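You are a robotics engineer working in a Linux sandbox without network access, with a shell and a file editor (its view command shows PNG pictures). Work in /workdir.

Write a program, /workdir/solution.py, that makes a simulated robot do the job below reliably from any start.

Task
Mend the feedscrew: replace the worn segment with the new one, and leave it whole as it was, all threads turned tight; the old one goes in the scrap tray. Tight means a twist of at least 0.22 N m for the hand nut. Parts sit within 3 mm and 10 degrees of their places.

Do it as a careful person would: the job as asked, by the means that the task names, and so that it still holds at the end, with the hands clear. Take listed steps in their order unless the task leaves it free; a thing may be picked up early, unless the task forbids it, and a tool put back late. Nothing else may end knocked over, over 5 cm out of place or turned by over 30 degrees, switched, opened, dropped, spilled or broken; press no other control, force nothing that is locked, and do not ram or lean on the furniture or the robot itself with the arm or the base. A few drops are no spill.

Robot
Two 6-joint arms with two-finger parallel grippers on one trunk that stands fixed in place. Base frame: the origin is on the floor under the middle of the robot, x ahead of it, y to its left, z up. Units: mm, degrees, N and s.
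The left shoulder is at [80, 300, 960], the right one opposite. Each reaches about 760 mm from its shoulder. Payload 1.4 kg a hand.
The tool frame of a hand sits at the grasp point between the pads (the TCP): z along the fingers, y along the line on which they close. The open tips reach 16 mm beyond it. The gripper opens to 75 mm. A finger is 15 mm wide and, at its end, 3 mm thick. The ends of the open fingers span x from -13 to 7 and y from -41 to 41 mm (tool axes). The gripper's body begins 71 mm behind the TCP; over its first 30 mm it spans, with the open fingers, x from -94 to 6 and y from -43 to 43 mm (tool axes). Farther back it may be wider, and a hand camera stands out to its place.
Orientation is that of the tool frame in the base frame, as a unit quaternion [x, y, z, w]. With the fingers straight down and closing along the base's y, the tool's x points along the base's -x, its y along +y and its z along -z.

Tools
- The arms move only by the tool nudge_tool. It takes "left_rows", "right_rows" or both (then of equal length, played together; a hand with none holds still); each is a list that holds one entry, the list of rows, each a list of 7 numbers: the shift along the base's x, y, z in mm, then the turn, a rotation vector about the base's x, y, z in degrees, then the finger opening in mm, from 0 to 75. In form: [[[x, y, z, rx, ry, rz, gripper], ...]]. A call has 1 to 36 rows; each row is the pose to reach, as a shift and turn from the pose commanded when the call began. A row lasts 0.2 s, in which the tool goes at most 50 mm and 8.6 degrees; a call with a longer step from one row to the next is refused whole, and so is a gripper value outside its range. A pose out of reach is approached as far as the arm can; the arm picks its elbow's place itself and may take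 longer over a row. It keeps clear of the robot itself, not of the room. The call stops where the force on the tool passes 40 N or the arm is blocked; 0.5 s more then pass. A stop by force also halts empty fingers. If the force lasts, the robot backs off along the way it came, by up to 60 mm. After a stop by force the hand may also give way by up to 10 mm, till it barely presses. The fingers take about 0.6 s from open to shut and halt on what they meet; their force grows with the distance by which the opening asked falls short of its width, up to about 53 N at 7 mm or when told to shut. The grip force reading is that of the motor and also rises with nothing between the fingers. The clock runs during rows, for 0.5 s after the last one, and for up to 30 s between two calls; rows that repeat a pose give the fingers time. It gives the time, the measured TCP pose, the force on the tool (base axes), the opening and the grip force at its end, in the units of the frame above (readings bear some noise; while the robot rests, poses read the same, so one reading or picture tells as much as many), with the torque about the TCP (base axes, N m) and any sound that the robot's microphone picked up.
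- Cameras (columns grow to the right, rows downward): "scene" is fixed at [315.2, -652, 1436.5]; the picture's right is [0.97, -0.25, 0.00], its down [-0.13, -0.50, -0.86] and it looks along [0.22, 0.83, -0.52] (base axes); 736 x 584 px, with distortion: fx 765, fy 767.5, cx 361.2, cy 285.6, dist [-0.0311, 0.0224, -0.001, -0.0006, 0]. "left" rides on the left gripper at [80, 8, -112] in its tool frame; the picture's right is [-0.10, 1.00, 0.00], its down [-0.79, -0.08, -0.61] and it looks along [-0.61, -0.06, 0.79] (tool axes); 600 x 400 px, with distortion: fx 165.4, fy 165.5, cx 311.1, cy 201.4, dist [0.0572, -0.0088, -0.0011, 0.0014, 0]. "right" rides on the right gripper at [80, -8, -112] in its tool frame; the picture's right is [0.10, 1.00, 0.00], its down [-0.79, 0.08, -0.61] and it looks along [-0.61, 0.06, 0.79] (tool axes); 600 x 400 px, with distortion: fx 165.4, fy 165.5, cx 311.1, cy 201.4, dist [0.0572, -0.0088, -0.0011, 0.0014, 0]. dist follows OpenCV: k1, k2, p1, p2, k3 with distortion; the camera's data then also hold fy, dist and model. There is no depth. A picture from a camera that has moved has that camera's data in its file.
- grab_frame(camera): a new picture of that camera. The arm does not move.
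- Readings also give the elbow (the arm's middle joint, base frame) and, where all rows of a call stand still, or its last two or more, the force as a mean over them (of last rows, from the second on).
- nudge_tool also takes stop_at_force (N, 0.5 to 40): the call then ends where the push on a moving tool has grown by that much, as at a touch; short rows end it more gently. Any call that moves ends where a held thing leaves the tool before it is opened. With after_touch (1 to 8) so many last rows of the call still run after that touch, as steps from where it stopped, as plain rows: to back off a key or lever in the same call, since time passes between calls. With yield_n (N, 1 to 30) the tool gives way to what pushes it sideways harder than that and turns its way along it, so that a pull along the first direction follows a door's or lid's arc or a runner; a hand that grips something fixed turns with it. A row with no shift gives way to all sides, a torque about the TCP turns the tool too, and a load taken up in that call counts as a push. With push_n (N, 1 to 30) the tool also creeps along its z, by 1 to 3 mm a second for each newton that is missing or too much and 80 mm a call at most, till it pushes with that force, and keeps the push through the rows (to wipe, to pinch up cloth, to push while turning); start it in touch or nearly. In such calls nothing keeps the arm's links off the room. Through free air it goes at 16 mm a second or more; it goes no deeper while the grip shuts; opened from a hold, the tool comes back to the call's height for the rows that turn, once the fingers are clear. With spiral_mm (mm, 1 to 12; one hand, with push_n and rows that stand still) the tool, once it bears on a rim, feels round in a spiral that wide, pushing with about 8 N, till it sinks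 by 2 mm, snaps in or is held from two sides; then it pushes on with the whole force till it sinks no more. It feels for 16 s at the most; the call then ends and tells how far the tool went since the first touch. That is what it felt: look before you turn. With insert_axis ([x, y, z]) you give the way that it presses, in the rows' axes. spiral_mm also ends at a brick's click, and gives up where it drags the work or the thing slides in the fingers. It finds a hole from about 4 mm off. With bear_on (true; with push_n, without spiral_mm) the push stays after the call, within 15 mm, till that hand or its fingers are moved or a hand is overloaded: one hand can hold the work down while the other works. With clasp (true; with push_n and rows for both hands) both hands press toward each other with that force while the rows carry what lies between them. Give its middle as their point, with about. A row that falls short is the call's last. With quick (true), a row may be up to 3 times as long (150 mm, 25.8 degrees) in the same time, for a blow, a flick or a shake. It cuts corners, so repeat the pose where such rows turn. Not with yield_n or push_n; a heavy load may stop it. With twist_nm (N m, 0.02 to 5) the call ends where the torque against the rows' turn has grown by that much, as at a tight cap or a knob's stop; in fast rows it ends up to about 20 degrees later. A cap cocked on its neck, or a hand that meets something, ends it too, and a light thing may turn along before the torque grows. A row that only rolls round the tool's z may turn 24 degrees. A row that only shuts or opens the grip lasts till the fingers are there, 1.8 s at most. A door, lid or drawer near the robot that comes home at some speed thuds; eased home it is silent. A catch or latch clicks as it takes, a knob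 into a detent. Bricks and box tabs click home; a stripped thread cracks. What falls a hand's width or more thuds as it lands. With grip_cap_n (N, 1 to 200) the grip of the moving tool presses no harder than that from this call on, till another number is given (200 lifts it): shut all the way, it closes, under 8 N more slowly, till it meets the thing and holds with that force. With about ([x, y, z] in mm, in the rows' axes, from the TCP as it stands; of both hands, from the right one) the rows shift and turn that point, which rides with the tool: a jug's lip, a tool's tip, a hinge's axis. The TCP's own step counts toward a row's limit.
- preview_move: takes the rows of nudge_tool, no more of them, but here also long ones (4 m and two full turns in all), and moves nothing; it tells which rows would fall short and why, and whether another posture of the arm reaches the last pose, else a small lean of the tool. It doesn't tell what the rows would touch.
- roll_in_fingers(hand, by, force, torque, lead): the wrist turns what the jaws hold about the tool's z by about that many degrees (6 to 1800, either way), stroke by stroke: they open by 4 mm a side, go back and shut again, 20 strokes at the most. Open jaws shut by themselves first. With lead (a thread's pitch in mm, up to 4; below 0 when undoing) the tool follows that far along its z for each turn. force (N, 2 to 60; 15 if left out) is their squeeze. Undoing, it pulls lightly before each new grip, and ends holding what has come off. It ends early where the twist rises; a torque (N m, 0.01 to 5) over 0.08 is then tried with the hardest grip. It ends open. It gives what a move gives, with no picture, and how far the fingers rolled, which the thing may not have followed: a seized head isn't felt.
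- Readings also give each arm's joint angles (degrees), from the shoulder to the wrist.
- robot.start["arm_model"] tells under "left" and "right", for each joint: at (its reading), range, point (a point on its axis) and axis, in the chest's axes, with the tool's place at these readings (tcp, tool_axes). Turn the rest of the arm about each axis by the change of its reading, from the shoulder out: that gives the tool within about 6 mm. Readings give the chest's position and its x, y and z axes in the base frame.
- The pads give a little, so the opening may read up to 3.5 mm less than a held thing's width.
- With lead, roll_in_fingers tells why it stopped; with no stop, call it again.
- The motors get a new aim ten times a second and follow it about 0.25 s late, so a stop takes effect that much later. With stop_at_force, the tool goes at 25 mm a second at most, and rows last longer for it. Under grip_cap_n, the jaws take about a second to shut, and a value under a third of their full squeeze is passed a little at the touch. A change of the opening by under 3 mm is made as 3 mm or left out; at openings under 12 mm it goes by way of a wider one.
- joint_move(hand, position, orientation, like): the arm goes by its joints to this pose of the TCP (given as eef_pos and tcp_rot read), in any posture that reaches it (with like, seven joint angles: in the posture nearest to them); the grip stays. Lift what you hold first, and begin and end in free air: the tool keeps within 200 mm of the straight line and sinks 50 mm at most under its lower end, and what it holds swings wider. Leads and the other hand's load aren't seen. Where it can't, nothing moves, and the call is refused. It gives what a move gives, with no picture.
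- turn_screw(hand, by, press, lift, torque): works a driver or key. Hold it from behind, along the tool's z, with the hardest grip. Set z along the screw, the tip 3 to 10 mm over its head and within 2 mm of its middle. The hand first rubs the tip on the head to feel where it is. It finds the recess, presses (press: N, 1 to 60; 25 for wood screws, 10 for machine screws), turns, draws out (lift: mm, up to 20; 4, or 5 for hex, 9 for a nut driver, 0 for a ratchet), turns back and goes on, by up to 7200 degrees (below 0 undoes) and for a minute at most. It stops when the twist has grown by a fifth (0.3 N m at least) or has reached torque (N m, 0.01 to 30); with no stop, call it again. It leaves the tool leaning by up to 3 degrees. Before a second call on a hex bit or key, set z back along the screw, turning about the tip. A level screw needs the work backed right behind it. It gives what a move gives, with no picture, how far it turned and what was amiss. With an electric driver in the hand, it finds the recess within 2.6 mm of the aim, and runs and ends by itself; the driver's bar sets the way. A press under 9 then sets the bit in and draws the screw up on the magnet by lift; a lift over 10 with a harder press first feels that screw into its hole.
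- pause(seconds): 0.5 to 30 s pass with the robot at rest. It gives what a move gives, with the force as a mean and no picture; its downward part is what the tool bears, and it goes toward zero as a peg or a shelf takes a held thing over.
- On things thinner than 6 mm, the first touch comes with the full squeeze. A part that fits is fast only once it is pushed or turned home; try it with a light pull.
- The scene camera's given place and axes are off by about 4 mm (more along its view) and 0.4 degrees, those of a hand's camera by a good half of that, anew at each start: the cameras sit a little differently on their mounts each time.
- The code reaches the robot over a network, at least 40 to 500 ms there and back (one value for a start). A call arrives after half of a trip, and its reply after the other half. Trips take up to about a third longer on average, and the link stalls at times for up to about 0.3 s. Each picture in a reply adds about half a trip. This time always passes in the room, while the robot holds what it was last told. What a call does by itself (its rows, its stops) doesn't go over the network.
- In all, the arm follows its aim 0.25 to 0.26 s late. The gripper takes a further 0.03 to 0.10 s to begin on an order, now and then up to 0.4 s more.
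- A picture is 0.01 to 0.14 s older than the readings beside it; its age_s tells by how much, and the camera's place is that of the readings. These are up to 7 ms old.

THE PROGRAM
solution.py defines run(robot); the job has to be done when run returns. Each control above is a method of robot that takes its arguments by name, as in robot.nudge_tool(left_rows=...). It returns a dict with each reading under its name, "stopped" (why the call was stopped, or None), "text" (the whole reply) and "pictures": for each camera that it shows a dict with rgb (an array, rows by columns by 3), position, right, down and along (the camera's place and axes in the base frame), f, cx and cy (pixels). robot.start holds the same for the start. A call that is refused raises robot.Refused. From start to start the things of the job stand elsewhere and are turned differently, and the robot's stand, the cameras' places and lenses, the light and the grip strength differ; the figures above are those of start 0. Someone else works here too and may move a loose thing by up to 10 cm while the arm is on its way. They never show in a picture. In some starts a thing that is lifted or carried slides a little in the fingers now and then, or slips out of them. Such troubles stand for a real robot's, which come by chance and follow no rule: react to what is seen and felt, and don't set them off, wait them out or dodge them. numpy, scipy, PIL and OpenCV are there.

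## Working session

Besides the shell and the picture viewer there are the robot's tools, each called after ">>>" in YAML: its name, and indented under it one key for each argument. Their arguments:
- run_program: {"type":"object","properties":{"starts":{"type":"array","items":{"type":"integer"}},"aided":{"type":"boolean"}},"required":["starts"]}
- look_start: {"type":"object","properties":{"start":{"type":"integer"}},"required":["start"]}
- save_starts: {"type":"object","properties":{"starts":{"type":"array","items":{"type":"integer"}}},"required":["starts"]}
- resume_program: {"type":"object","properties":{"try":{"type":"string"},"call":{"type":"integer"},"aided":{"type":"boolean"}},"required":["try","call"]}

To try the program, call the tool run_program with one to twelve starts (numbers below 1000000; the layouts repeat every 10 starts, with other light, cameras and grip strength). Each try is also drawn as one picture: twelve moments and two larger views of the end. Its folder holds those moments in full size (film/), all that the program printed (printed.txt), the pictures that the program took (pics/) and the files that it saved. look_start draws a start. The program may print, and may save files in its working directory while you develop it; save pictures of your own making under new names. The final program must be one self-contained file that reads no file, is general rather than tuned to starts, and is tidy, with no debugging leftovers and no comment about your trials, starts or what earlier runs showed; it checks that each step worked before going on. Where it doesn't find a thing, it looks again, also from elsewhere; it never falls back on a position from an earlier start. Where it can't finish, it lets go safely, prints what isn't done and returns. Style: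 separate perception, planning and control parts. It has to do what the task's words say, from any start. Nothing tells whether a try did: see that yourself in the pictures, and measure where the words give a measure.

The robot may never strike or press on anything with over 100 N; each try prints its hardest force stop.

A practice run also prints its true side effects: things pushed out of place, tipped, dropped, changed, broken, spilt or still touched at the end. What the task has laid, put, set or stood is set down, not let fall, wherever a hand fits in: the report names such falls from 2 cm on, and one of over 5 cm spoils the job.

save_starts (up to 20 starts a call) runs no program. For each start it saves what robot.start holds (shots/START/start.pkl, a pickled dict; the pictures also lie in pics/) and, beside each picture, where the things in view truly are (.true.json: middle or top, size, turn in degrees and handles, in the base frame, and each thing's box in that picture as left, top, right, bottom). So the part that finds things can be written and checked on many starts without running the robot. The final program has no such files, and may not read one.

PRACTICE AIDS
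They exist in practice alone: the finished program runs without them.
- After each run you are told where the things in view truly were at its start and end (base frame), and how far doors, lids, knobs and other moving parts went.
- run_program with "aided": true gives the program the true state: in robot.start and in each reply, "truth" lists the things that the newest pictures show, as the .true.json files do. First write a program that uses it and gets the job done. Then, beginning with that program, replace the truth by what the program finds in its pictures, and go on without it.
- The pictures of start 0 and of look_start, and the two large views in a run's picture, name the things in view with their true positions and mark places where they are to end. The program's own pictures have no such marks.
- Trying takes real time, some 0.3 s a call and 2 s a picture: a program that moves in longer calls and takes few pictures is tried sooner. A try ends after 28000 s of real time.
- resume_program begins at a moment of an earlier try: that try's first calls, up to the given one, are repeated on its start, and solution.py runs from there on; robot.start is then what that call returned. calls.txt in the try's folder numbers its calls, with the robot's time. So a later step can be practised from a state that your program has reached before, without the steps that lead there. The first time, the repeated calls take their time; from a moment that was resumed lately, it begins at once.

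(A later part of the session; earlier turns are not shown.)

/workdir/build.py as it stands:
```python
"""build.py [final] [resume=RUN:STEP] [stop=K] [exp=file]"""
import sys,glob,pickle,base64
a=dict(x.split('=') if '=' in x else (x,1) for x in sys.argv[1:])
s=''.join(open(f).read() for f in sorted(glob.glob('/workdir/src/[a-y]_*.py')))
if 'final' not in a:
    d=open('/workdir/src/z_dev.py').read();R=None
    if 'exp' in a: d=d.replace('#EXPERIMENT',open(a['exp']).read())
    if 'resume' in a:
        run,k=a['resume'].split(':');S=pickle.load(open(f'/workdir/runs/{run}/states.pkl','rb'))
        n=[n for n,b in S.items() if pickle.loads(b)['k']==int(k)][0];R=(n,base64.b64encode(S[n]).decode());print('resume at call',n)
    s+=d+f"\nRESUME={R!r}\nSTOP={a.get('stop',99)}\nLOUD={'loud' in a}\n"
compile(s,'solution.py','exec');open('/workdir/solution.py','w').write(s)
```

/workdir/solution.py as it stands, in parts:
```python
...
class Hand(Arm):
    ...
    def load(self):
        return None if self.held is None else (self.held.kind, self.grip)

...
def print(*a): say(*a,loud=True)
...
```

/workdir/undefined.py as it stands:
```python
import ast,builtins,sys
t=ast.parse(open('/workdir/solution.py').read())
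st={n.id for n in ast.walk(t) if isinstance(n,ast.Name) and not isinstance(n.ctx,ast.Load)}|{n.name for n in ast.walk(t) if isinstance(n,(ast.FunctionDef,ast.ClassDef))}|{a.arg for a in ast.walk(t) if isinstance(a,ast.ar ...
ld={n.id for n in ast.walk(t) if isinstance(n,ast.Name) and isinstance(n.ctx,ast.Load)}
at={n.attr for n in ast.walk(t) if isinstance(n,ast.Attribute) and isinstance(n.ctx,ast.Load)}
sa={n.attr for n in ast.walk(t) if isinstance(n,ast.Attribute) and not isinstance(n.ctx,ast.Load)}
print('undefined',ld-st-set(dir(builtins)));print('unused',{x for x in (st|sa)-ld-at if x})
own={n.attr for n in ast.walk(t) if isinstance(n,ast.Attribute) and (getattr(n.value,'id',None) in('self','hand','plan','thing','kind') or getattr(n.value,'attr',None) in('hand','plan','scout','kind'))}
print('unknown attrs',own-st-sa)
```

```bash
cd /workdir && python build.py final && python undefined.py && awk 'length>118{print FILENAME": "FNR": "length}' solution.py; wc -l solution.py; grep -n "print(" solution.py; cat src/d_mandrel.py
```

```text
undefined set()
unused {'run', '__len__', '__add__', '_'}
unknown attrs set()
2051 solution.py
2020:                print(f"Trouble: {trouble}.")
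2030:                print(f"Trouble: {trouble}.")
2051:    print("Not done: " + "; ".join(undone) + "." if undone else "The feedscrew is mended.")


# ======================================================================================
# Perception: the mandrel, the free table and the hand's calibration
# ======================================================================================

PLATE_NORMALS = np.repeat([heading(a) for a in (0, 90, 180, 270)], 24, axis=0)
PLATE_RIM = (PLATE_HALF * PLATE_NORMALS + PLATE_TOP * UP
             + np.tile(np.linspace(-59, 59, 24), 4)[:, None] * np.cross(UP, PLATE_NORMALS))

# Straight edges of an open finger in the tool's frame: both ends, and the side of the free air.
FINGER_LINES = [((7.6, 39.5, 13.0), (7.4, 41.7, 2.0), 1),
                ((7.4, 40.5, -3.0), (9.3, 61.2, -58.5), 1),
                ((-8.1, 37.35, 12.3), (-34.9, 37.65, -25.1), -1)]


def plate_edges(view, pose, reach):
    """The rim of the plate's top, which is cooler in colour than the table and its own sides."""
    expected = line_edges(view, pose, PLATE_RIM, np.cross(UP, PLATE_NORMALS), PLATE_NORMALS)
    toward = unit(inverse(pose)[:2, 3] - PLATE_RIM[:, :2])
    passes = -(PLATE_RIM[:, :2] * toward).sum(1)
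    hidden = (passes > 0) & (np.linalg.norm(PLATE_RIM[:, :2] + passes[:, None] * toward, axis=1) < 32)
    found = expected.only(~hidden).snapped(view, view.cool, reach, 0.02, 0.14)
    darkest = sample(cv2.erode(view.light, np.ones((5, 5), np.uint8)), found.pixels)
    return found.only(darkest > 0.55 * np.median(darkest)) if len(found) else found


def part_edges(view, pose, reach, kind, height):
    """Edges of a part that sits on the mandrel, in the mandrel's frame."""
    found = kind.edges(view, pose @ frame(height * UP), min(reach, 4))
    return Edges(found.points + height * UP, found.pixels, found.normals)


def whole_mandrel_edges(view, pose, reach):
    return plate_edges(view, pose, reach) + part_edges(view, pose, reach, NUT, NUT_SEAT)


def plate_contrast(view, pose):
    """How much cooler the picture is just inside the plate's rim than just outside it."""
    inner, outer = (view.project(carry(pose, PLATE_RIM + d * PLATE_NORMALS)) for d in (-7, 7))
    step = np.clip(sample(view.cool, inner) - sample(view.cool, outer), -0.12, 0.12)
    return (step * view.shows(inner) * (sample(view.light, inner) > 70)).mean()


def label_side(view, pose):
    """Brightness of the label's place on each of the plate's four sides."""
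    label = np.array([[x, y, PLATE_TOP] for x in (43, 47, 50.5) for y in range(-28, 29, 4)])
    beside = np.array([[x, y, PLATE_TOP] for x in (37, 57) for y in range(-28, 29, 4)])
    gains = []
    for side in range(4):
        on, off = (view.project(carry(pose @ upright(0, 0, 0, 90 * side), p)) for p in (label, beside))
        gain = np.median(sample(view.light, on)) - np.percentile(sample(view.light, off), 75)
        gains.append(max(gain, 0.0) if view.shows(on).mean() > 0.7 else 0.0)
    return np.array(gains)


@dataclass
class Sighting:
    """The camera's pose in the mandrel's frame as one picture gives it, and how surely."""

    view: View
    camera: np.ndarray
    information: np.ndarray
    count: int


def sight_mandrel(view, camera):
    """Find the whole mandrel by its nut and plate although the camera's pose is only roughly known."""
    nut_height = TABLE + NUT_SEAT + NUT.mask_height
    guesses = []
    for pixel, area in blobs(view.cool > np.median(view.cool) + 0.55):
        if area < 40:
            continue
        ray = unit(view.rays([pixel])[0])
        distance = 31 / np.sqrt(area) * view.focal[0] / ray[2] ** 1.3
        for lean in itertools.product(range(-8, 9, 2), repeat=2):
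            rotation = turn((*lean, 0)) @ camera[:3, :3]
            sight = rotation @ ray
            for length in distance * np.array([0.82, 0.91, 1.0, 1.1, 1.2]):
                nut = camera[:3, 3] + length * sight
                if abs(nut[2] - nut_height) < 22:
                    to_camera = inverse(frame(camera[:3, 3], rotation))
                    guesses += [to_camera @ upright(*(nut - (nut_height - TABLE) * UP), yaw)
                                for yaw in range(0, 90, 15)]
    if not guesses:
        return None
    start = max(guesses, key=lambda pose: plate_contrast(view, pose))
    return refine_sighting(view, start)


def refine_sighting(view, start):
    def pose_at(x):
        return inverse(nudge(x)) @ start

    x, information, edges = track(view, pose_at, [30, 30, 30, 10, 10, 10], whole_mandrel_edges,
                                  (10, 6, 3, 2, 2), noise=0.45)
    pose = pose_at(x)
    on_plate = edges.points[:, 2] < STACK_FOOT
    counts = [edges.only(part).agreeing(view, pose) for part in (on_plate, ~on_plate)]
    if counts[0] < 42 or counts[1] < 20:
        return None
    pose = pose @ upright(0, 0, 0, 90 * label_side(view, pose).argmax())
    return Sighting(view, inverse(pose), information, sum(counts))


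def finger_edges(view, pose, reach):
    lines = [(np.array(a) * [1, side, 1], np.array(b) * [1, side, 1], side * air)
             for a, b, air in FINGER_LINES for side in (-1, 1)]
    found = []
    for first, last, air in lines:
        points = np.linspace(first, last, int(np.clip(np.linalg.norm(last - first) / 4, 4, 12)))
        expected = line_edges(view, pose, points, unit(last - first), [0, air, 0])
        found.append(expected.snapped(view, -view.light, reach, 12))
    return sum(found[1:], found[0])


def calibrate(model, sightings, mandrel):
    """Fit the hand's model and the mandrel's pose to sightings; gives the pose and their misfits."""
    fingers = View.blend([sighting.view for sighting in sightings])
    mount_spread = [1.8, 1.8, 3.5, 0.23, 0.23, 0.23]
    mount_guess, mount_information, _ = track(fingers, lambda x: inverse(model.usual_mount @ nudge(x)),
                                              mount_spread, finger_edges, (14, 8, 4, 2), noise=1.0)

    def whitener(information, floor):
        return np.linalg.cholesky(np.linalg.inv(np.linalg.inv(information) + np.diag(floor) ** 2)).T

    weights = [whitener(sighting.information, [0.3] * 3 + [0.07] * 3) for sighting in sightings]
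    mount_weight = whitener(mount_information, [0.3] * 3 + [0.01] * 3)
    home = model.kinematics.home

    def misfits(x):
        model.offsets, model.sag = x[:6], model.USUAL_SAG + x[6:12]
        model.shift, model.mount = x[12:15], model.usual_mount @ nudge(x[15:21])
        pose = upright(*(mandrel[:2, 3] + x[21:23]), TABLE, yaw_of(mandrel) + x[23])
        errors = [inverse(pose @ s.camera) @ model.camera(s.view.joints) for s in sightings]
        return pose, np.array([w @ np.r_[e[:3, 3], turn_vector(e)] for w, e in zip(weights, errors)])

    def residuals(x):
        seen = misfits(x)[1].ravel()
        at_home = model.tool(home)[:3, 3] - model.kinematics.pose(home)[:3, 3]
        return np.r_[seen, mount_weight @ (x[15:21] - mount_guess), at_home / 6]

    spread = [0.7, 1, 1, 3, 3, 3] + [0.01, 0.7, 0.7, 0.5, 0.5, 0.01] + [30] * 3 + [10] * 6 + [100, 100, 30]
    x, _ = solve(residuals, spread, steps=3)
    x, _ = solve(residuals, spread, x, outlier=2.5, steps=4)
    pose, errors = misfits(x)
    return pose, np.sqrt((errors ** 2).mean(1))


def fit_mandrel(view, camera, guess):
    """The mandrel near a guess as the calibrated camera sees its plate, or None."""
    to_camera = inverse(camera)

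    def pose_at(x):
        moved = upright(*(guess[:2, 3] + x[6:8]), TABLE, yaw_of(guess) + x[8])
        return inverse(nudge(x[:6])) @ to_camera @ moved

    x, _, edges = track(view, pose_at, [0.6] * 3 + [0.15] * 3 + [15, 15, 8], plate_edges, (8, 4, 2, 2))
    return camera @ pose_at(x) if edges.agreeing(view, pose_at(x)) >= 36 else None


def find_mandrel(view, camera, guess):
    """The mandrel by its plate, at its last pose or anywhere within a push of it; or None."""
    pose = fit_mandrel(view, camera, guess)
    if pose is None:
        to_camera, shifts = inverse(camera), range(-120, 121, 8)
        moved = [upright(guess[0, 3] + x, guess[1, 3] + y, TABLE, yaw_of(guess) + yaw)
                 for x in shifts for y in shifts for yaw in range(-40, 41, 10)]
        pose = fit_mandrel(view, camera, max(moved, key=lambda m: plate_contrast(view, to_camera @ m)))
    if pose is None:
        return None
    gains = label_side(view, inverse(camera) @ pose)
    return pose @ upright(0, 0, 0, 90 * gains.argmax()) if gains.max() > 2 * gains[0] + 8 else pose


def height_on_shaft(view, camera, kind, mandrel, lowest):
    """The height at which a part of this kind shows on the shaft; None if at none."""
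    heights = np.arange(lowest - 4.5, (NUT_LOOSE if kind is NUT else SHOULDER) + 5, 1.5)
    poses = [inverse(camera) @ raised(mandrel, height) for height in heights]
    shares = [kind.edges(view, pose, 2).agreeing(view, pose, 1.0) / kind.full_count for pose in poses]
    shares = np.convolve(shares, [0.25, 0.5, 0.25], "same")
    return heights[shares.argmax()] if shares.max() >= kind.share_on_shaft else None


def worn_index(views, cameras, mandrel):
    """Which segment of the stack, counted from below, is the grey one; None if none stands out."""
    greys = np.zeros(SEGMENTS)
    for view, camera in zip(views, cameras):
        facing = bearing(camera[:2, 3] - mandrel[:2, 3])
        for index in range(SEGMENTS):
            skin = [mandrel[:3, 3] + 22 * heading(facing + a) + (STACK_FOOT + SEGMENT_HEIGHT * index + h) * UP
                    for a in range(-40, 41, 10) for h in (8, 12, 16, 20)]
            greys[index] += np.median(sample(view.light, view.project(carry(inverse(camera), skin))))
    return int(greys.argmax()) if greys.max() > 1.4 * np.median(greys) else None


class FreeTable:
    """A map of the places where bare table was seen."""

    CORNER, CELL, SHAPE = np.array([150.0, -350.0]), 4.0, (150, 270)

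    def __init__(self):
        self.bare = np.zeros(self.SHAPE, bool)
        self.room = np.zeros(self.SHAPE)

    def add(self, view, camera, mount, around):
        cells = np.moveaxis(np.indices(self.SHAPE), 0, -1) * self.CELL + self.CORNER
        points = carry(inverse(camera), np.dstack([cells, np.full(self.SHAPE, TABLE)]))
        pixels = view.project(points)
        light, cool = table_colour(view, camera, around)
        smooth_cool, smooth_red = (cv2.GaussianBlur(image, (0, 0), 0.8) for image in (view.cool, view.red))
        like_table = ((np.abs(smooth_cool - cool) < 0.08) & (np.abs(view.light / light - 1) < 0.3)
                      & ~hand_mask(view, mount))
        like_table &= np.abs(smooth_red - np.median(smooth_red[like_table])) < 0.08
        self.bare |= (sample(like_table * 1.0, pixels) > 0.5) & view.shows(pixels) & (points[..., 2] > 50)
        self.room = self.CELL * cv2.distanceTransform(np.pad(self.bare, 1).astype(np.uint8),
                                                      cv2.DIST_L2, 5)[1:-1, 1:-1]

    def room_at(self, place):
        """Radius of bare table round a place."""
        return sample(self.room, ((place[:2] - self.CORNER) / self.CELL)[None, ::-1])[0]
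```

>>> run_program:
  starts: [100,101,102,103,104,105,106,107,108,109]

```text
start 100: the program ran to its end; ended at 987 s after 412 calls; force stops 0; side effects: none; picture: runs/032_start100/film.png
truly, at the start (base frame, mm): mandrel middle [530.0, 226.0, 826.0], turned -134.0 degrees; segment middle [530.0, 226.0, 782.0], turned -134.0 degrees; segment middle [516.0, 381.0, 754.0], turned -58.0 degrees; segment middle [530.0, 226.0, 839.0], turned -134.0 degrees; segment middle [530.0, 226.0, 867.0], turned -134.0 degrees; end collar middle [530.0, 226.0, 889.0], turned -134.0 degrees; hand nut middle [530.0, 226.0, 909.0], turned -134.0 degrees; worn segment middle [530.0, 226.0, 810.0], turned -134.0 degrees; scrap tray top [606.0, -64.0, 744.0], turned -53.0 degrees; lab beaker middle [550.0, -460.0, 917.0], turned -90.0 degrees; green plug middle [707.0, 435.0, 747.0], turned -180.0 degrees; yellow plug middle [749.0, 427.0, 747.0], turned 0.0 degrees; top left counter drawer middle [622.0, -520.0, 744.0], slid to 0.0 (shut 0.0, open 445.0); scrap tray middle [606.0, -64.0, 754.0], turned -53.0 degrees; lab bottle middle [720.0, -350.0, 938.0], turned -90.0 degrees; cap middle [720.0, -350.0, 999.0], turned -90.0 degrees
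truly, at the end (base frame, mm): mandrel middle [530.0, 225.0, 826.0], turned -134.0 degrees; segment middle [530.0, 225.0, 782.0], turned -134.0 degrees; segment middle [531.0, 225.0, 810.0], turned -133.0 degrees; segment middle [530.0, 225.0, 839.0], turned -136.0 degrees; segment middle [530.0, 225.0, 867.0], turned -138.0 degrees; end collar middle [530.0, 225.0, 889.0], turned -133.0 degrees; hand nut middle [530.0, 225.0, 909.0], turned 72.0 degrees; worn segment middle [607.0, -67.0, 758.0], turned -159.0 degrees; scrap tray top [605.0, -65.0, 744.0], turned -52.0 degrees; lab beaker middle [550.0, -460.0, 917.0], turned -90.0 degrees; cap middle [720.0, -350.0, 999.0], turned -90.0 degrees; lab bottle middle [720.0, -350.0, 938.0], turned -90.0 degrees
truly, parts that move: top left counter drawer slides from 0 (shut) to 445 (open) mm: 0 at the start, 0 to 0 on the way, 0 at the end
The feedscrew is mended.

start 101: the program ran to its end; ended at 1170 s after 419 calls; force stops 0; side effects: none; picture: runs/032_start101/film.png
truly, at the start (base frame, mm): mandrel middle [517.0, 212.0, 826.0], turned -93.0 degrees; segment middle [517.0, 212.0, 782.0], turned -93.0 degrees; segment middle [536.0, 382.0, 754.0], turned -64.0 degrees; segment middle [517.0, 212.0, 839.0], turned -93.0 degrees; segment middle [517.0, 212.0, 867.0], turned -93.0 degrees; end collar middle [517.0, 212.0, 889.0], turned -93.0 degrees; hand nut middle [517.0, 212.0, 909.0], turned -93.0 degrees; worn segment middle [517.0, 212.0, 810.0], turned -93.0 degrees; scrap tray top [621.0, 6.0, 744.0], turned -83.0 degrees; lab beaker middle [550.0, -460.0, 917.0], turned -90.0 degrees; green plug middle [707.0, 435.0, 747.0], turned -180.0 degrees; scrap tray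 middle [621.0, 6.0, 754.0], turned -83.0 degrees; top left counter drawer middle [622.0, -520.0, 744.0], slid to 0.0 (shut 0.0, open 445.0); yellow plug middle [749.0, 427.0, 747.0], turned 0.0 degrees; lab bottle middle [720.0, -350.0, 938.0], turned -90.0 degrees; cap middle [720.0, -350.0, 999.0], turned -90.0 degrees
truly, at the end (base frame, mm): mandrel middle [517.0, 213.0, 826.0], turned -93.0 degrees; segment middle [517.0, 213.0, 782.0], turned -93.0 degrees; segment middle [517.0, 213.0, 810.0], turned -96.0 degrees; segment middle [517.0, 213.0, 839.0], turned -92.0 degrees; segment middle [517.0, 212.0, 867.0], turned -94.0 degrees; end collar middle [517.0, 212.0, 889.0], turned -92.0 degrees; hand nut middle [517.0, 213.0, 909.0], turned -128.0 degrees; worn segment middle [623.0, 2.0, 758.0], turned -130.0 degrees; scrap tray top [621.0, 6.0, 744.0], turned -83.0 degrees; lab beaker middle [550.0, -460.0, 917.0], turned -90.0 degrees; cap middle [720.0, -350.0, 999.0], turned -90.0 degrees; lab bottle middle [720.0, -350.0, 938.0], turned -90.0 degrees
truly, parts that move: top left counter drawer slides from 0 (shut) to 445 (open) mm: 0 at the start, 0 to 0 on the way, 0 at the end
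The feedscrew is mended.

start 102: the program ran to its end; ended at 1034 s after 413 calls; force stops 0; side effects: none; picture: runs/032_start102/film.png
truly, at the start (base frame, mm): mandrel middle [426.0, 221.0, 826.0], turned -58.0 degrees; segment middle [426.0, 221.0, 782.0], turned -58.0 degrees; segment middle [331.0, 330.0, 754.0], turned 175.0 degrees; segment middle [426.0, 221.0, 839.0], turned -58.0 degrees; segment middle [426.0, 221.0, 867.0], turned -58.0 degrees; end collar middle [426.0, 221.0, 889.0], turned -58.0 degrees; hand nut middle [426.0, 221.0, 909.0], turned -58.0 degrees; worn segment middle [426.0, 221.0, 810.0], turned -58.0 degrees; scrap tray top [508.0, -3.0, 744.0], turned -62.0 degrees; lab beaker middle [450.0, -460.0, 917.0], turned -90.0 degrees; cap middle [620.0, -350.0, 999.0], turned -90.0 degrees; top left counter drawer middle [522.0, -520.0, 744.0], slid to 0.0 (shut 0.0, open 445.0); lab bottle middle [620.0, -350.0, 938.0], turned -90.0 degrees; green plug middle [607.0, 435.0, 747.0], turned -180.0 degrees
truly, at the end (base frame, mm): mandrel middle [426.0, 221.0, 826.0], turned -58.0 degrees; segment middle [426.0, 221.0, 782.0], turned -58.0 degrees; segment middle [426.0, 220.0, 810.0], turned 123.0 degrees; segment middle [426.0, 221.0, 839.0], turned -60.0 degrees; segment middle [426.0, 220.0, 867.0], turned -60.0 degrees; end collar middle [427.0, 220.0, 889.0], turned -58.0 degrees; hand nut middle [426.0, 221.0, 909.0], turned -90.0 degrees; worn segment middle [511.0, -6.0, 758.0], turned -60.0 degrees; scrap tray top [508.0, -3.0, 744.0], turned -62.0 degrees; lab beaker middle [450.0, -460.0, 917.0], turned -90.0 degrees; cap middle [620.0, -350.0, 999.0], turned -90.0 degrees; top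 left counter drawer middle [522.0, -520.0, 744.0], slid to 0.0 (shut 0.0, open 445.0); lab bottle middle [620.0, -350.0, 938.0], turned -90.0 degrees; green plug middle [607.0, 435.0, 747.0], turned -180.0 degrees
truly, parts that move: top left counter drawer slides from 0 (shut) to 445 (open) mm: 0 at the start, 0 to 0 on the way, 0 at the end
The feedscrew is mended.

start 103: the program ran to its end; ended at 1286 s after 551 calls; force stops 0; side effects: none; picture: runs/032_start103/film.png
truly, at the start (base frame, mm): mandrel middle [482.0, 56.0, 826.0], turned -77.0 degrees; segment middle [482.0, 56.0, 782.0], turned -77.0 degrees; segment middle [330.0, 147.0, 754.0], turned -33.0 degrees; segment middle [482.0, 56.0, 839.0], turned -77.0 degrees; segment middle [482.0, 56.0, 867.0], turned -77.0 degrees; end collar middle [482.0, 56.0, 889.0], turned -77.0 degrees; hand nut middle [482.0, 56.0, 909.0], turned -77.0 degrees; worn segment middle [482.0, 56.0, 810.0], turned -77.0 degrees; scrap tray top [538.0, -131.0, 744.0], turned -61.0 degrees; scrap tray middle [538.0, -131.0, 754.0], turned -61.0 degrees; green plug middle [607.0, 385.0, 747.0], turned -180.0 degrees; yellow plug middle [649.0, 377.0, 747.0], turned 0.0 degrees; lab bottle middle [620.0, -400.0, 938.0], turned -90.0 degrees; lab beaker middle [450.0, -510.0, 917.0], turned -90.0 degrees; cap middle [620.0, -400.0, 999.0], turned -90.0 degrees; top left counter drawer middle [522.0, -570.0, 744.0], slid to 0.0 (shut 0.0, open 445.0)
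truly, at the end (base frame, mm): mandrel middle [482.0, 56.0, 826.0], turned -77.0 degrees; segment middle [482.0, 56.0, 782.0], turned -77.0 degrees; segment middle [482.0, 55.0, 810.0], turned -81.0 degrees; segment middle [482.0, 55.0, 839.0], turned -76.0 degrees; segment middle [482.0, 55.0, 867.0], turned -79.0 degrees; end collar middle [482.0, 55.0, 889.0], turned -76.0 degrees; hand nut middle [478.0, 211.0, 752.0], turned 168.0 degrees; worn segment middle [545.0, -134.0, 758.0], turned -59.0 degrees; scrap tray top [538.0, -131.0, 744.0], turned -60.0 degrees; lab beaker middle [450.0, -510.0, 917.0], turned -90.0 degrees; cap middle [620.0, -400.0, 999.0], turned -90.0 degrees; lab bottle middle [620.0, -400.0, 938.0], turned -90.0 degrees; scrap tray middle [538.0, -131.0, 754.0], turned -60.0 degrees; green plug middle [607.0, 385.0, 747.0], turned -180.0 degrees; yellow plug middle [649.0, 377.0, 747.0], turned 0.0 degrees; top left counter drawer middle [522.0, -570.0, 744.0], slid to 0.0 (shut 0.0, open 445.0)
truly, parts that move: top left counter drawer slides from 0 (shut) to 445 (open) mm: 0 at the start, 0 to 0 on the way, 0 at the end
Trouble: the new segment slipped out of the fingers.
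Trouble: the hand nut does not go down the shaft.
Trouble: the hand nut does not go down the shaft.
Trouble: the hand nut does not go down the shaft.
Trouble: the hand nut does not go down the shaft.
Trouble: the hand nut does not go down the shaft.
Trouble: the hand nut does not go down the shaft.
Not done: put on the hand nut; tighten the hand nut; put the worn segment in the scrap tray.

start 104: the program ran to its end; ended at 1039 s after 416 calls; force stops 0; side effects: none; picture: runs/032_start104/film.png
truly, at the start (base frame, mm): mandrel middle [517.0, 151.0, 826.0], turned -110.0 degrees; segment middle [517.0, 151.0, 782.0], turned -110.0 degrees; segment middle [347.0, 271.0, 754.0], turned -40.0 degrees; segment middle [517.0, 151.0, 839.0], turned -110.0 degrees; segment middle [517.0, 151.0, 867.0], turned -110.0 degrees; end collar middle [517.0, 151.0, 889.0], turned -110.0 degrees; hand nut middle [517.0, 151.0, 909.0], turned -110.0 degrees; worn segment middle [517.0, 151.0, 810.0], turned -110.0 degrees; scrap tray top [567.0, -25.0, 744.0], turned -86.0 degrees; green plug middle [607.0, 385.0, 747.0], turned -180.0 degrees; lab bottle middle [620.0, -400.0, 938.0], turned -90.0 degrees; lab beaker middle [450.0, -510.0, 917.0], turned -90.0 degrees; yellow plug middle [649.0, 377.0, 747.0], turned 0.0 degrees; scrap tray middle [567.0, -25.0, 754.0], turned -86.0 degrees; cap middle [620.0, -400.0, 999.0], turned -90.0 degrees; top left counter drawer middle [522.0, -570.0, 744.0], slid to 0.0 (shut 0.0, open 445.0)
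truly, at the end (base frame, mm): mandrel middle [517.0, 151.0, 826.0], turned -110.0 degrees; segment middle [517.0, 151.0, 782.0], turned -110.0 degrees; segment middle [517.0, 151.0, 810.0], turned -109.0 degrees; segment middle [517.0, 151.0, 839.0], turned -111.0 degrees; segment middle [517.0, 151.0, 867.0], turned -111.0 degrees; end collar middle [517.0, 151.0, 889.0], turned -110.0 degrees; hand nut middle [517.0, 151.0, 909.0], turned -151.0 degrees; worn segment middle [568.0, -28.0, 758.0], turned -139.0 degrees; scrap tray top [567.0, -25.0, 744.0], turned -86.0 degrees; lab beaker middle [450.0, -510.0, 917.0], turned -90.0 degrees; cap middle [620.0, -400.0, 999.0], turned -90.0 degrees; lab bottle middle [620.0, -400.0, 938.0], turned -90.0 degrees; green plug middle [607.0, 385.0, 747.0], turned -180.0 degrees; yellow plug middle [649.0, 377.0, 747.0], turned 0.0 degrees; top left counter drawer middle [522.0, -570.0, 744.0], slid to 0.0 (shut 0.0, open 445.0)
truly, parts that move: top left counter drawer slides from 0 (shut) to 445 (open) mm: 0 at the start, 0 to 0 on the way, 0 at the end
The feedscrew is mended.

start 105: the program ran to its end; ended at 1029 s after 447 calls; force stops 0; side effects: none; picture: runs/032_start105/film.png
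truly, at the start (base frame, mm): mandrel middle [493.0, 38.0, 826.0], turned -124.0 degrees; segment middle [493.0, 38.0, 782.0], turned -124.0 degrees; segment middle [376.0, 230.0, 754.0], turned -62.0 degrees; segment middle [493.0, 38.0, 839.0], turned -124.0 degrees; segment middle [493.0, 38.0, 867.0], turned -124.0 degrees; end collar middle [493.0, 38.0, 889.0], turned -124.0 degrees; hand nut middle [493.0, 38.0, 909.0], turned -124.0 degrees; worn segment middle [493.0, 38.0, 810.0], turned -124.0 degrees; scrap tray top [556.0, -192.0, 744.0], turned -59.0 degrees; green plug middle [657.0, 335.0, 747.0], turned -180.0 degrees; scrap tray middle [556.0, -192.0, 754.0], turned -59.0 degrees; lab beaker middle [500.0, -560.0, 917.0], turned -90.0 degrees; yellow plug middle [699.0, 327.0, 747.0], turned 0.0 degrees; lab bottle middle [670.0, -450.0, 938.0], turned -90.0 degrees; top left counter drawer middle [572.0, -620.0, 744.0], slid to 0.0 (shut 0.0, open 445.0); leak tester middle [469.0, 708.0, 768.0], turned -90.0 degrees
truly, at the end (base frame, mm): mandrel middle [493.0, 38.0, 826.0], turned -124.0 degrees; segment middle [493.0, 38.0, 782.0], turned -124.0 degrees; segment middle [493.0, 38.0, 810.0], turned -124.0 degrees; segment middle [493.0, 39.0, 839.0], turned -126.0 degrees; segment middle [493.0, 38.0, 867.0], turned -124.0 degrees; end collar middle [493.0, 38.0, 889.0], turned -124.0 degrees; hand nut middle [493.0, 38.0, 909.0], turned 78.0 degrees; worn segment middle [555.0, -194.0, 758.0], turned -180.0 degrees; scrap tray top [557.0, -192.0, 744.0], turned -59.0 degrees; lab beaker middle [500.0, -560.0, 917.0], turned -90.0 degrees; scrap tray middle [557.0, -192.0, 754.0], turned -59.0 degrees; lab bottle middle [670.0, -450.0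, 938.0], turned -90.0 degrees; green plug middle [657.0, 335.0, 747.0], turned -180.0 degrees
truly, parts that move: top left counter drawer slides from 0 (shut) to 445 (open) mm: 0 at the start, 0 to 0 on the way, 0 at the end
The feedscrew is mended.

start 106: the program ran to its end; ended at 959 s after 415 calls; force stops 0; side effects: none; picture: runs/032_start106/film.png
truly, at the start (base frame, mm): mandrel middle [498.0, 225.0, 826.0], turned -102.0 degrees; segment middle [498.0, 225.0, 782.0], turned -102.0 degrees; segment middle [523.0, 367.0, 754.0], turned -76.0 degrees; segment middle [498.0, 225.0, 839.0], turned -102.0 degrees; segment middle [498.0, 225.0, 867.0], turned -102.0 degrees; end collar middle [498.0, 225.0, 889.0], turned -102.0 degrees; hand nut middle [498.0, 225.0, 909.0], turned -102.0 degrees; worn segment middle [498.0, 225.0, 810.0], turned -102.0 degrees; scrap tray top [508.0, 44.0, 744.0], turned -89.0 degrees; lab beaker middle [450.0, -460.0, 917.0], turned -90.0 degrees; cap middle [620.0, -350.0, 999.0], turned -90.0 degrees; lab bottle middle [620.0, -350.0, 938.0], turned -90.0 degrees; top left counter drawer middle [522.0, -520.0, 744.0], slid to 0.0 (shut 0.0, open 445.0); scrap tray middle [508.0, 44.0, 754.0], turned -89.0 degrees; green plug middle [607.0, 435.0, 747.0], turned -180.0 degrees
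truly, at the end (base frame, mm): mandrel middle [498.0, 226.0, 826.0], turned -102.0 degrees; segment middle [498.0, 225.0, 782.0], turned -103.0 degrees; segment middle [498.0, 226.0, 810.0], turned -98.0 degrees; segment middle [498.0, 226.0, 839.0], turned -104.0 degrees; segment middle [497.0, 226.0, 867.0], turned -103.0 degrees; end collar middle [497.0, 226.0, 889.0], turned -103.0 degrees; hand nut middle [498.0, 226.0, 909.0], turned 75.0 degrees; worn segment middle [515.0, 38.0, 758.0], turned -137.0 degrees; scrap tray top [508.0, 44.0, 744.0], turned -89.0 degrees; lab beaker middle [450.0, -460.0, 917.0], turned -90.0 degrees; cap middle [620.0, -350.0, 999.0], turned -90.0 degrees; lab bottle middle [620.0, -350.0, 938.0], turned -90.0 degrees; top left counter drawer middle [522.0, -520.0, 744.0], slid to 0.0 (shut 0.0, open 445.0); scrap tray middle [508.0, 44.0, 754.0], turned -89.0 degrees; green plug middle [607.0, 435.0, 747.0], turned -180.0 degrees
truly, parts that move: top left counter drawer slides from 0 (shut) to 445 (open) mm: 0 at the start, 0 to 0 on the way, 0 at the end
The feedscrew is mended.

start 107: the program ran to its end; ended at 1172 s after 446 calls; force stops 0; side effects: none; picture: runs/032_start107/film.png
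truly, at the start (base frame, mm): mandrel middle [514.0, 114.0, 826.0], turned -38.0 degrees; segment middle [514.0, 114.0, 782.0], turned -38.0 degrees; segment middle [340.0, 171.0, 754.0], turned -28.0 degrees; segment middle [514.0, 114.0, 839.0], turned -38.0 degrees; segment middle [514.0, 114.0, 867.0], turned -38.0 degrees; end collar middle [514.0, 114.0, 889.0], turned -38.0 degrees; hand nut middle [514.0, 114.0, 909.0], turned -38.0 degrees; worn segment middle [514.0, 114.0, 810.0], turned -38.0 degrees; scrap tray top [527.0, -98.0, 744.0], turned -125.0 degrees; lab beaker middle [450.0, -460.0, 917.0], turned -90.0 degrees; cap middle [620.0, -350.0, 999.0], turned -90.0 degrees; top left counter drawer middle [522.0, -520.0, 744.0], slid to 0.0 (shut 0.0, open 445.0); lab bottle middle [620.0, -350.0, 938.0], turned -90.0 degrees; green plug middle [607.0, 435.0, 747.0], turned -180.0 degrees
truly, at the end (base frame, mm): mandrel middle [514.0, 114.0, 826.0], turned -38.0 degrees; segment middle [514.0, 114.0, 782.0], turned -38.0 degrees; segment middle [515.0, 114.0, 810.0], turned -39.0 degrees; segment middle [515.0, 114.0, 839.0], turned -42.0 degrees; segment middle [515.0, 114.0, 867.0], turned -40.0 degrees; end collar middle [514.0, 114.0, 889.0], turned -38.0 degrees; hand nut middle [514.0, 114.0, 909.0], turned 172.0 degrees; worn segment middle [529.0, -99.0, 758.0], turned -51.0 degrees; scrap tray top [527.0, -98.0, 744.0], turned -125.0 degrees; lab beaker middle [450.0, -460.0, 917.0], turned -90.0 degrees; cap middle [620.0, -350.0, 999.0], turned -90.0 degrees; top left counter drawer middle [522.0, -520.0, 744.0], slid to 0.0 (shut 0.0, open 445.0); lab bottle middle [620.0, -350.0, 938.0], turned -90.0 degrees; green plug middle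 [607.0, 435.0, 747.0], turned -180.0 degrees
truly, parts that move: top left counter drawer slides from 0 (shut) to 445 (open) mm: 0 at the start, 0 to 0 on the way, 0 at the end
The feedscrew is mended.

start 108: the program ran to its end; ended at 1064 s after 445 calls; force stops 0; side effects: none; picture: runs/032_start108/film.png
truly, at the start (base frame, mm): mandrel middle [495.0, 71.0, 826.0], turned -120.0 degrees; segment middle [495.0, 71.0, 782.0], turned -120.0 degrees; segment middle [435.0, 284.0, 754.0], turned -43.0 degrees; segment middle [495.0, 71.0, 839.0], turned -120.0 degrees; segment middle [495.0, 71.0, 867.0], turned -120.0 degrees; end collar middle [495.0, 71.0, 889.0], turned -120.0 degrees; hand nut middle [495.0, 71.0, 909.0], turned -120.0 degrees; worn segment middle [495.0, 71.0, 810.0], turned -120.0 degrees; scrap tray top [590.0, -153.0, 744.0], turned -67.0 degrees; green plug middle [657.0, 335.0, 747.0], turned -180.0 degrees; lab beaker middle [500.0, -560.0, 917.0], turned -90.0 degrees; yellow plug middle [699.0, 327.0, 747.0], turned 0.0 degrees; scrap tray middle [590.0, -153.0, 754.0], turned -67.0 degrees; lab bottle middle [670.0, -450.0, 938.0], turned -90.0 degrees; top left counter drawer middle [572.0, -620.0, 744.0], slid to 0.0 (shut 0.0, open 445.0); leak tester middle [469.0, 708.0, 768.0], turned -90.0 degrees
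truly, at the end (base frame, mm): mandrel middle [495.0, 72.0, 826.0], turned -120.0 degrees; segment middle [495.0, 72.0, 782.0], turned -120.0 degrees; segment middle [495.0, 72.0, 810.0], turned -120.0 degrees; segment middle [495.0, 72.0, 839.0], turned -119.0 degrees; segment middle [495.0, 72.0, 867.0], turned -121.0 degrees; end collar middle [495.0, 72.0, 889.0], turned -121.0 degrees; hand nut middle [495.0, 72.0, 909.0], turned 72.0 degrees; worn segment middle [590.0, -155.0, 758.0], turned -178.0 degrees; scrap tray top [590.0, -153.0, 744.0], turned -67.0 degrees; lab beaker middle [500.0, -560.0, 917.0], turned -90.0 degrees; lab bottle middle [670.0, -450.0, 938.0], turned -90.0 degrees; scrap tray middle [590.0, -153.0, 754.0], turned -67.0 degrees
truly, parts that move: top left counter drawer slides from 0 (shut) to 445 (open) mm: 0 at the start, 0 to 0 on the way, 0 at the end
The feedscrew is mended.

start 109: the program ran to its end; ended at 1105 s after 431 calls; force stops 0; side effects: none; picture: runs/032_start109/film.png
truly, at the start (base frame, mm): mandrel middle [486.0, 59.0, 826.0], turned -53.0 degrees; segment middle [486.0, 59.0, 782.0], turned -53.0 degrees; segment middle [384.0, 207.0, 754.0], turned -74.0 degrees; segment middle [486.0, 59.0, 839.0], turned -53.0 degrees; segment middle [486.0, 59.0, 867.0], turned -53.0 degrees; end collar middle [486.0, 59.0, 889.0], turned -53.0 degrees; hand nut middle [486.0, 59.0, 909.0], turned -53.0 degrees; worn segment middle [486.0, 59.0, 810.0], turned -53.0 degrees; scrap tray top [464.0, -129.0, 744.0], turned -127.0 degrees; scrap tray middle [464.0, -129.0, 754.0], turned -127.0 degrees; green plug middle [607.0, 335.0, 747.0], turned -180.0 degrees; yellow plug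 middle [649.0, 327.0, 747.0], turned 0.0 degrees; lab bottle middle [620.0, -450.0, 938.0], turned -90.0 degrees; lab beaker middle [450.0, -560.0, 917.0], turned -90.0 degrees; cap middle [620.0, -450.0, 999.0], turned -90.0 degrees; leak tester middle [419.0, 708.0, 768.0], turned -90.0 degrees
truly, at the end (base frame, mm): mandrel middle [486.0, 59.0, 826.0], turned -53.0 degrees; segment middle [486.0, 59.0, 782.0], turned -53.0 degrees; segment middle [486.0, 59.0, 810.0], turned -55.0 degrees; segment middle [486.0, 59.0, 839.0], turned -55.0 degrees; segment middle [486.0, 59.0, 867.0], turned -55.0 degrees; end collar middle [485.0, 59.0, 889.0], turned -52.0 degrees; hand nut middle [486.0, 59.0, 909.0], turned 149.0 degrees; worn segment middle [467.0, -132.0, 758.0], turned -71.0 degrees; scrap tray top [464.0, -129.0, 744.0], turned -127.0 degrees; lab beaker middle [450.0, -560.0, 917.0], turned -90.0 degrees; cap middle [620.0, -450.0, 999.0], turned -90.0 degrees; lab bottle middle [620.0, -450.0, 938.0], turned -90.0 degrees; scrap tray middle [464.0, -129.0, 754.0], turned -127.0 degrees; green plug middle [607.0, 335.0, 747.0], turned -180.0 degrees; yellow plug middle [649.0, 327.0, 747.0], turned 0.0 degrees
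Trouble: the new segment could not be gripped.
The feedscrew is mended.
```

```bash
cd /workdir && cp solution.py solution_v4.txt && python build.py && ls shots | head -30 && python - <<'EOF'
import json,glob
for s in (0,1,2,3,12):
    for f in glob.glob(f'/workdir/shots/{s}/**/*scene*.true.json',recursive=True):
        d=json.load(open(f));d=d if isinstance(d,list) else d.get('things',d)
        print(s,[{k:t[k] for k in t if k in('centre','yaw','tilt','size','up')} for t in d if t['name']=='segment' and t['centre'][2]<760])
EOF
```

```text
0
1
10
11
12
13
14
15
16
17
18
19
2
3
4
5
6
7
8
9
0 [{'centre': [516.0, 381.0, 754.0], 'size': [54.0, 54.0, 28.0], 'yaw': -58.0, 'tilt': 0}]
1 [{'centre': [536.0, 382.0, 754.0], 'size': [54.0, 54.0, 28.0], 'yaw': -64.0, 'tilt': 0}]
2 [{'centre': [331.0, 330.0, 754.0], 'size': [54.0, 54.0, 28.0], 'yaw': 175.0, 'tilt': 180}]
3 [{'centre': [330.0, 147.0, 754.0], 'size': [54.0, 54.0, 28.0], 'yaw': -33.0, 'tilt': 0}]
12 [{'centre': [331.0, 330.0, 754.0], 'size': [54.0, 54.0, 28.0], 'yaw': 175.0, 'tilt': 180}]
```

>>> run_program:
  starts: [103,109]
  aided: true

```text
start 103: the program ran to its end; ended at 1074 s after 410 calls; force stops 0; side effects: none; picture: runs/033_start103/film.png
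truly, at the start (base frame, mm): mandrel middle [482.0, 56.0, 826.0], turned -77.0 degrees; segment middle [482.0, 56.0, 782.0], turned -77.0 degrees; segment middle [330.0, 147.0, 754.0], turned -33.0 degrees; segment middle [482.0, 56.0, 839.0], turned -77.0 degrees; segment middle [482.0, 56.0, 867.0], turned -77.0 degrees; end collar middle [482.0, 56.0, 889.0], turned -77.0 degrees; hand nut middle [482.0, 56.0, 909.0], turned -77.0 degrees; worn segment middle [482.0, 56.0, 810.0], turned -77.0 degrees; scrap tray top [538.0, -131.0, 744.0], turned -61.0 degrees; scrap tray middle [538.0, -131.0, 754.0], turned -61.0 degrees; green plug middle [607.0, 385.0, 747.0], turned -180.0 degrees; yellow plug middle [649.0, 377.0, 747.0], turned 0.0 degrees; lab bottle middle [620.0, -400.0, 938.0], turned -90.0 degrees; lab beaker middle [450.0, -510.0, 917.0], turned -90.0 degrees; cap middle [620.0, -400.0, 999.0], turned -90.0 degrees; top left counter drawer middle [522.0, -570.0, 744.0], slid to 0.0 (shut 0.0, open 445.0)
truly, at the end (base frame, mm): mandrel middle [482.0, 56.0, 826.0], turned -77.0 degrees; segment middle [482.0, 56.0, 782.0], turned -77.0 degrees; segment middle [482.0, 55.0, 810.0], turned -79.0 degrees; segment middle [482.0, 55.0, 839.0], turned -77.0 degrees; segment middle [482.0, 55.0, 867.0], turned -76.0 degrees; end collar middle [482.0, 56.0, 889.0], turned -75.0 degrees; hand nut middle [482.0, 56.0, 909.0], turned 122.0 degrees; worn segment middle [538.0, -135.0, 758.0], turned -64.0 degrees; scrap tray top [538.0, -132.0, 744.0], turned -60.0 degrees; lab beaker middle [450.0, -510.0, 917.0], turned -90.0 degrees; cap middle [620.0, -400.0, 999.0], turned -90.0 degrees; lab bottle middle [620.0, -400.0, 938.0], turned -90.0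 degrees; scrap tray middle [538.0, -132.0, 754.0], turned -60.0 degrees; green plug middle [607.0, 385.0, 747.0], turned -180.0 degrees; yellow plug middle [649.0, 377.0, 747.0], turned 0.0 degrees; top left counter drawer middle [522.0, -570.0, 744.0], slid to 0.0 (shut 0.0, open 445.0)
truly, parts that move: top left counter drawer slides from 0 (shut) to 445 (open) mm: 0 at the start, 0 to 0 on the way, 0 at the end
401@1055  pull up True (3.2, 0.45) 157.3
410@1074 DONE

start 109: the program ran to its end; ended at 1080 s after 418 calls; force stops 0; side effects: none; picture: runs/033_start109/film.png
truly, at the start (base frame, mm): mandrel middle [486.0, 59.0, 826.0], turned -53.0 degrees; segment middle [486.0, 59.0, 782.0], turned -53.0 degrees; segment middle [384.0, 207.0, 754.0], turned -74.0 degrees; segment middle [486.0, 59.0, 839.0], turned -53.0 degrees; segment middle [486.0, 59.0, 867.0], turned -53.0 degrees; end collar middle [486.0, 59.0, 889.0], turned -53.0 degrees; hand nut middle [486.0, 59.0, 909.0], turned -53.0 degrees; worn segment middle [486.0, 59.0, 810.0], turned -53.0 degrees; scrap tray top [464.0, -129.0, 744.0], turned -127.0 degrees; scrap tray middle [464.0, -129.0, 754.0], turned -127.0 degrees; green plug middle [607.0, 335.0, 747.0], turned -180.0 degrees; yellow plug middle [649.0, 327.0, 747.0], turned 0.0 degrees; lab bottle middle [620.0, -450.0, 938.0], turned -90.0 degrees; lab beaker middle [450.0, -560.0, 917.0], turned -90.0 degrees; cap middle [620.0, -450.0, 999.0], turned -90.0 degrees; leak tester middle [419.0, 708.0, 768.0], turned -90.0 degrees
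truly, at the end (base frame, mm): mandrel middle [486.0, 59.0, 826.0], turned -53.0 degrees; segment middle [486.0, 59.0, 782.0], turned -53.0 degrees; segment middle [486.0, 59.0, 810.0], turned -55.0 degrees; segment middle [486.0, 59.0, 839.0], turned -55.0 degrees; segment middle [486.0, 59.0, 867.0], turned -55.0 degrees; end collar middle [485.0, 59.0, 889.0], turned -52.0 degrees; hand nut middle [486.0, 59.0, 909.0], turned 149.0 degrees; worn segment middle [467.0, -130.0, 758.0], turned -46.0 degrees; scrap tray top [464.0, -129.0, 744.0], turned -127.0 degrees; lab beaker middle [450.0, -560.0, 917.0], turned -90.0 degrees; cap middle [620.0, -450.0, 999.0], turned -90.0 degrees; lab bottle middle [620.0, -450.0, 938.0], turned -90.0 degrees; scrap tray middle [464.0, -129.0, 754.0], turned -127.0 degrees; green plug middle [607.0, 335.0, 747.0], turned -180.0 degrees; yellow plug middle [649.0, 327.0, 747.0], turned 0.0 degrees
409@1061  pull up True (2.8, 0.46) 157.3
418@1080 DONE
```

```bash
cd /workdir/runs/032_start103 && ls . film | head -40 && ls pics | wc -l && ls pics | tail -70 | grep png | tr '\n' ' ' && sed -n '280,335p' calls.txt | cut -c1-200
```

```text
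.:
calls.txt
film
film.png
pics
printed.txt
solution.py

film:
00_0s.png
01_46s.png
02_97s.png
03_143s.png
04_214s.png
05_298s.png
06_464s.png
07_641s.png
08_792s.png
09_928s.png
10_1145s.png
11_1286s.png
124
255_left.png 257_left.png 259_left.png 261_left.png 271_left.png 277_left.png 284_left.png 304_left.png 306_left.png 316_left.png 339_left.png 341_left.png 348_left.png 366_left.png 368_left.png 374_left.png 390_left.png 392_left.png 402_left.png 422_left.png 429_left.png 438_left.png 459_left.png 466_left.png 476_left.png 496_left.png 503_left.png 509_left.png 530_left.png 537_left.png 546_left.png 567_left.png 575_left.png 581_left.png 604_left.png 280 680.1 s nudge_tool
281 683.2 s nudge_tool
282 686.4 s nudge_tool
283 688.5 s nudge_tool
284 690.6 s nudge_tool
285 692.5 s nudge_tool
286 695.6 s nudge_tool
287 698.7 s nudge_tool
288 701.8 s nudge_tool
289 703.3 s nudge_tool
290 705.4 s nudge_tool
291 707.4 s nudge_tool
292 707.8 s grab_frame
293 711.5 s nudge_tool
294 711.9 s grab_frame
295 714.2 s nudge_tool
296 716.1 s nudge_tool
297 718.1 s nudge_tool
298 720.2 s nudge_tool
299 723.3 s nudge_tool
300 723.7 s grab_frame
301 725.9 s nudge_tool
302 727.8 s nudge_tool
303 729.5 s nudge_tool
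304 732.1 s nudge_tool
305 734.9 s nudge_tool
306 737.6 s nudge_tool
307 740.7 s nudge_tool
308 743.8 s nudge_tool
309 746.9 s nudge_tool
310 750.0 s nudge_tool
311 751.9 s nudge_tool
312 755.1 s nudge_tool
313 758.2 s nudge_tool
314 759.7 s nudge_tool
315 761.8 s nudge_tool
316 763.7 s nudge_tool
317 764.1 s grab_frame
318 768.7 s nudge_tool
319 769.1 s grab_frame
320 771.2 s nudge_tool
321 773.1 s nudge_tool
322 774.9 s nudge_tool
323 777.0 s nudge_tool
324 780.3 s nudge_tool
325 780.7 s grab_frame
326 782.9 s nudge_tool
327 784.8 s nudge_tool
328 786.5 s nudge_tool
329 789.2 s nudge_tool
330 791.9 s nudge_tool
331 794.6 s nudge_tool
332 797.7 s nudge_tool
333 800.8 s nudge_tool
334 803.9 s nudge_tool
335 807.1 s nudge_tool
```

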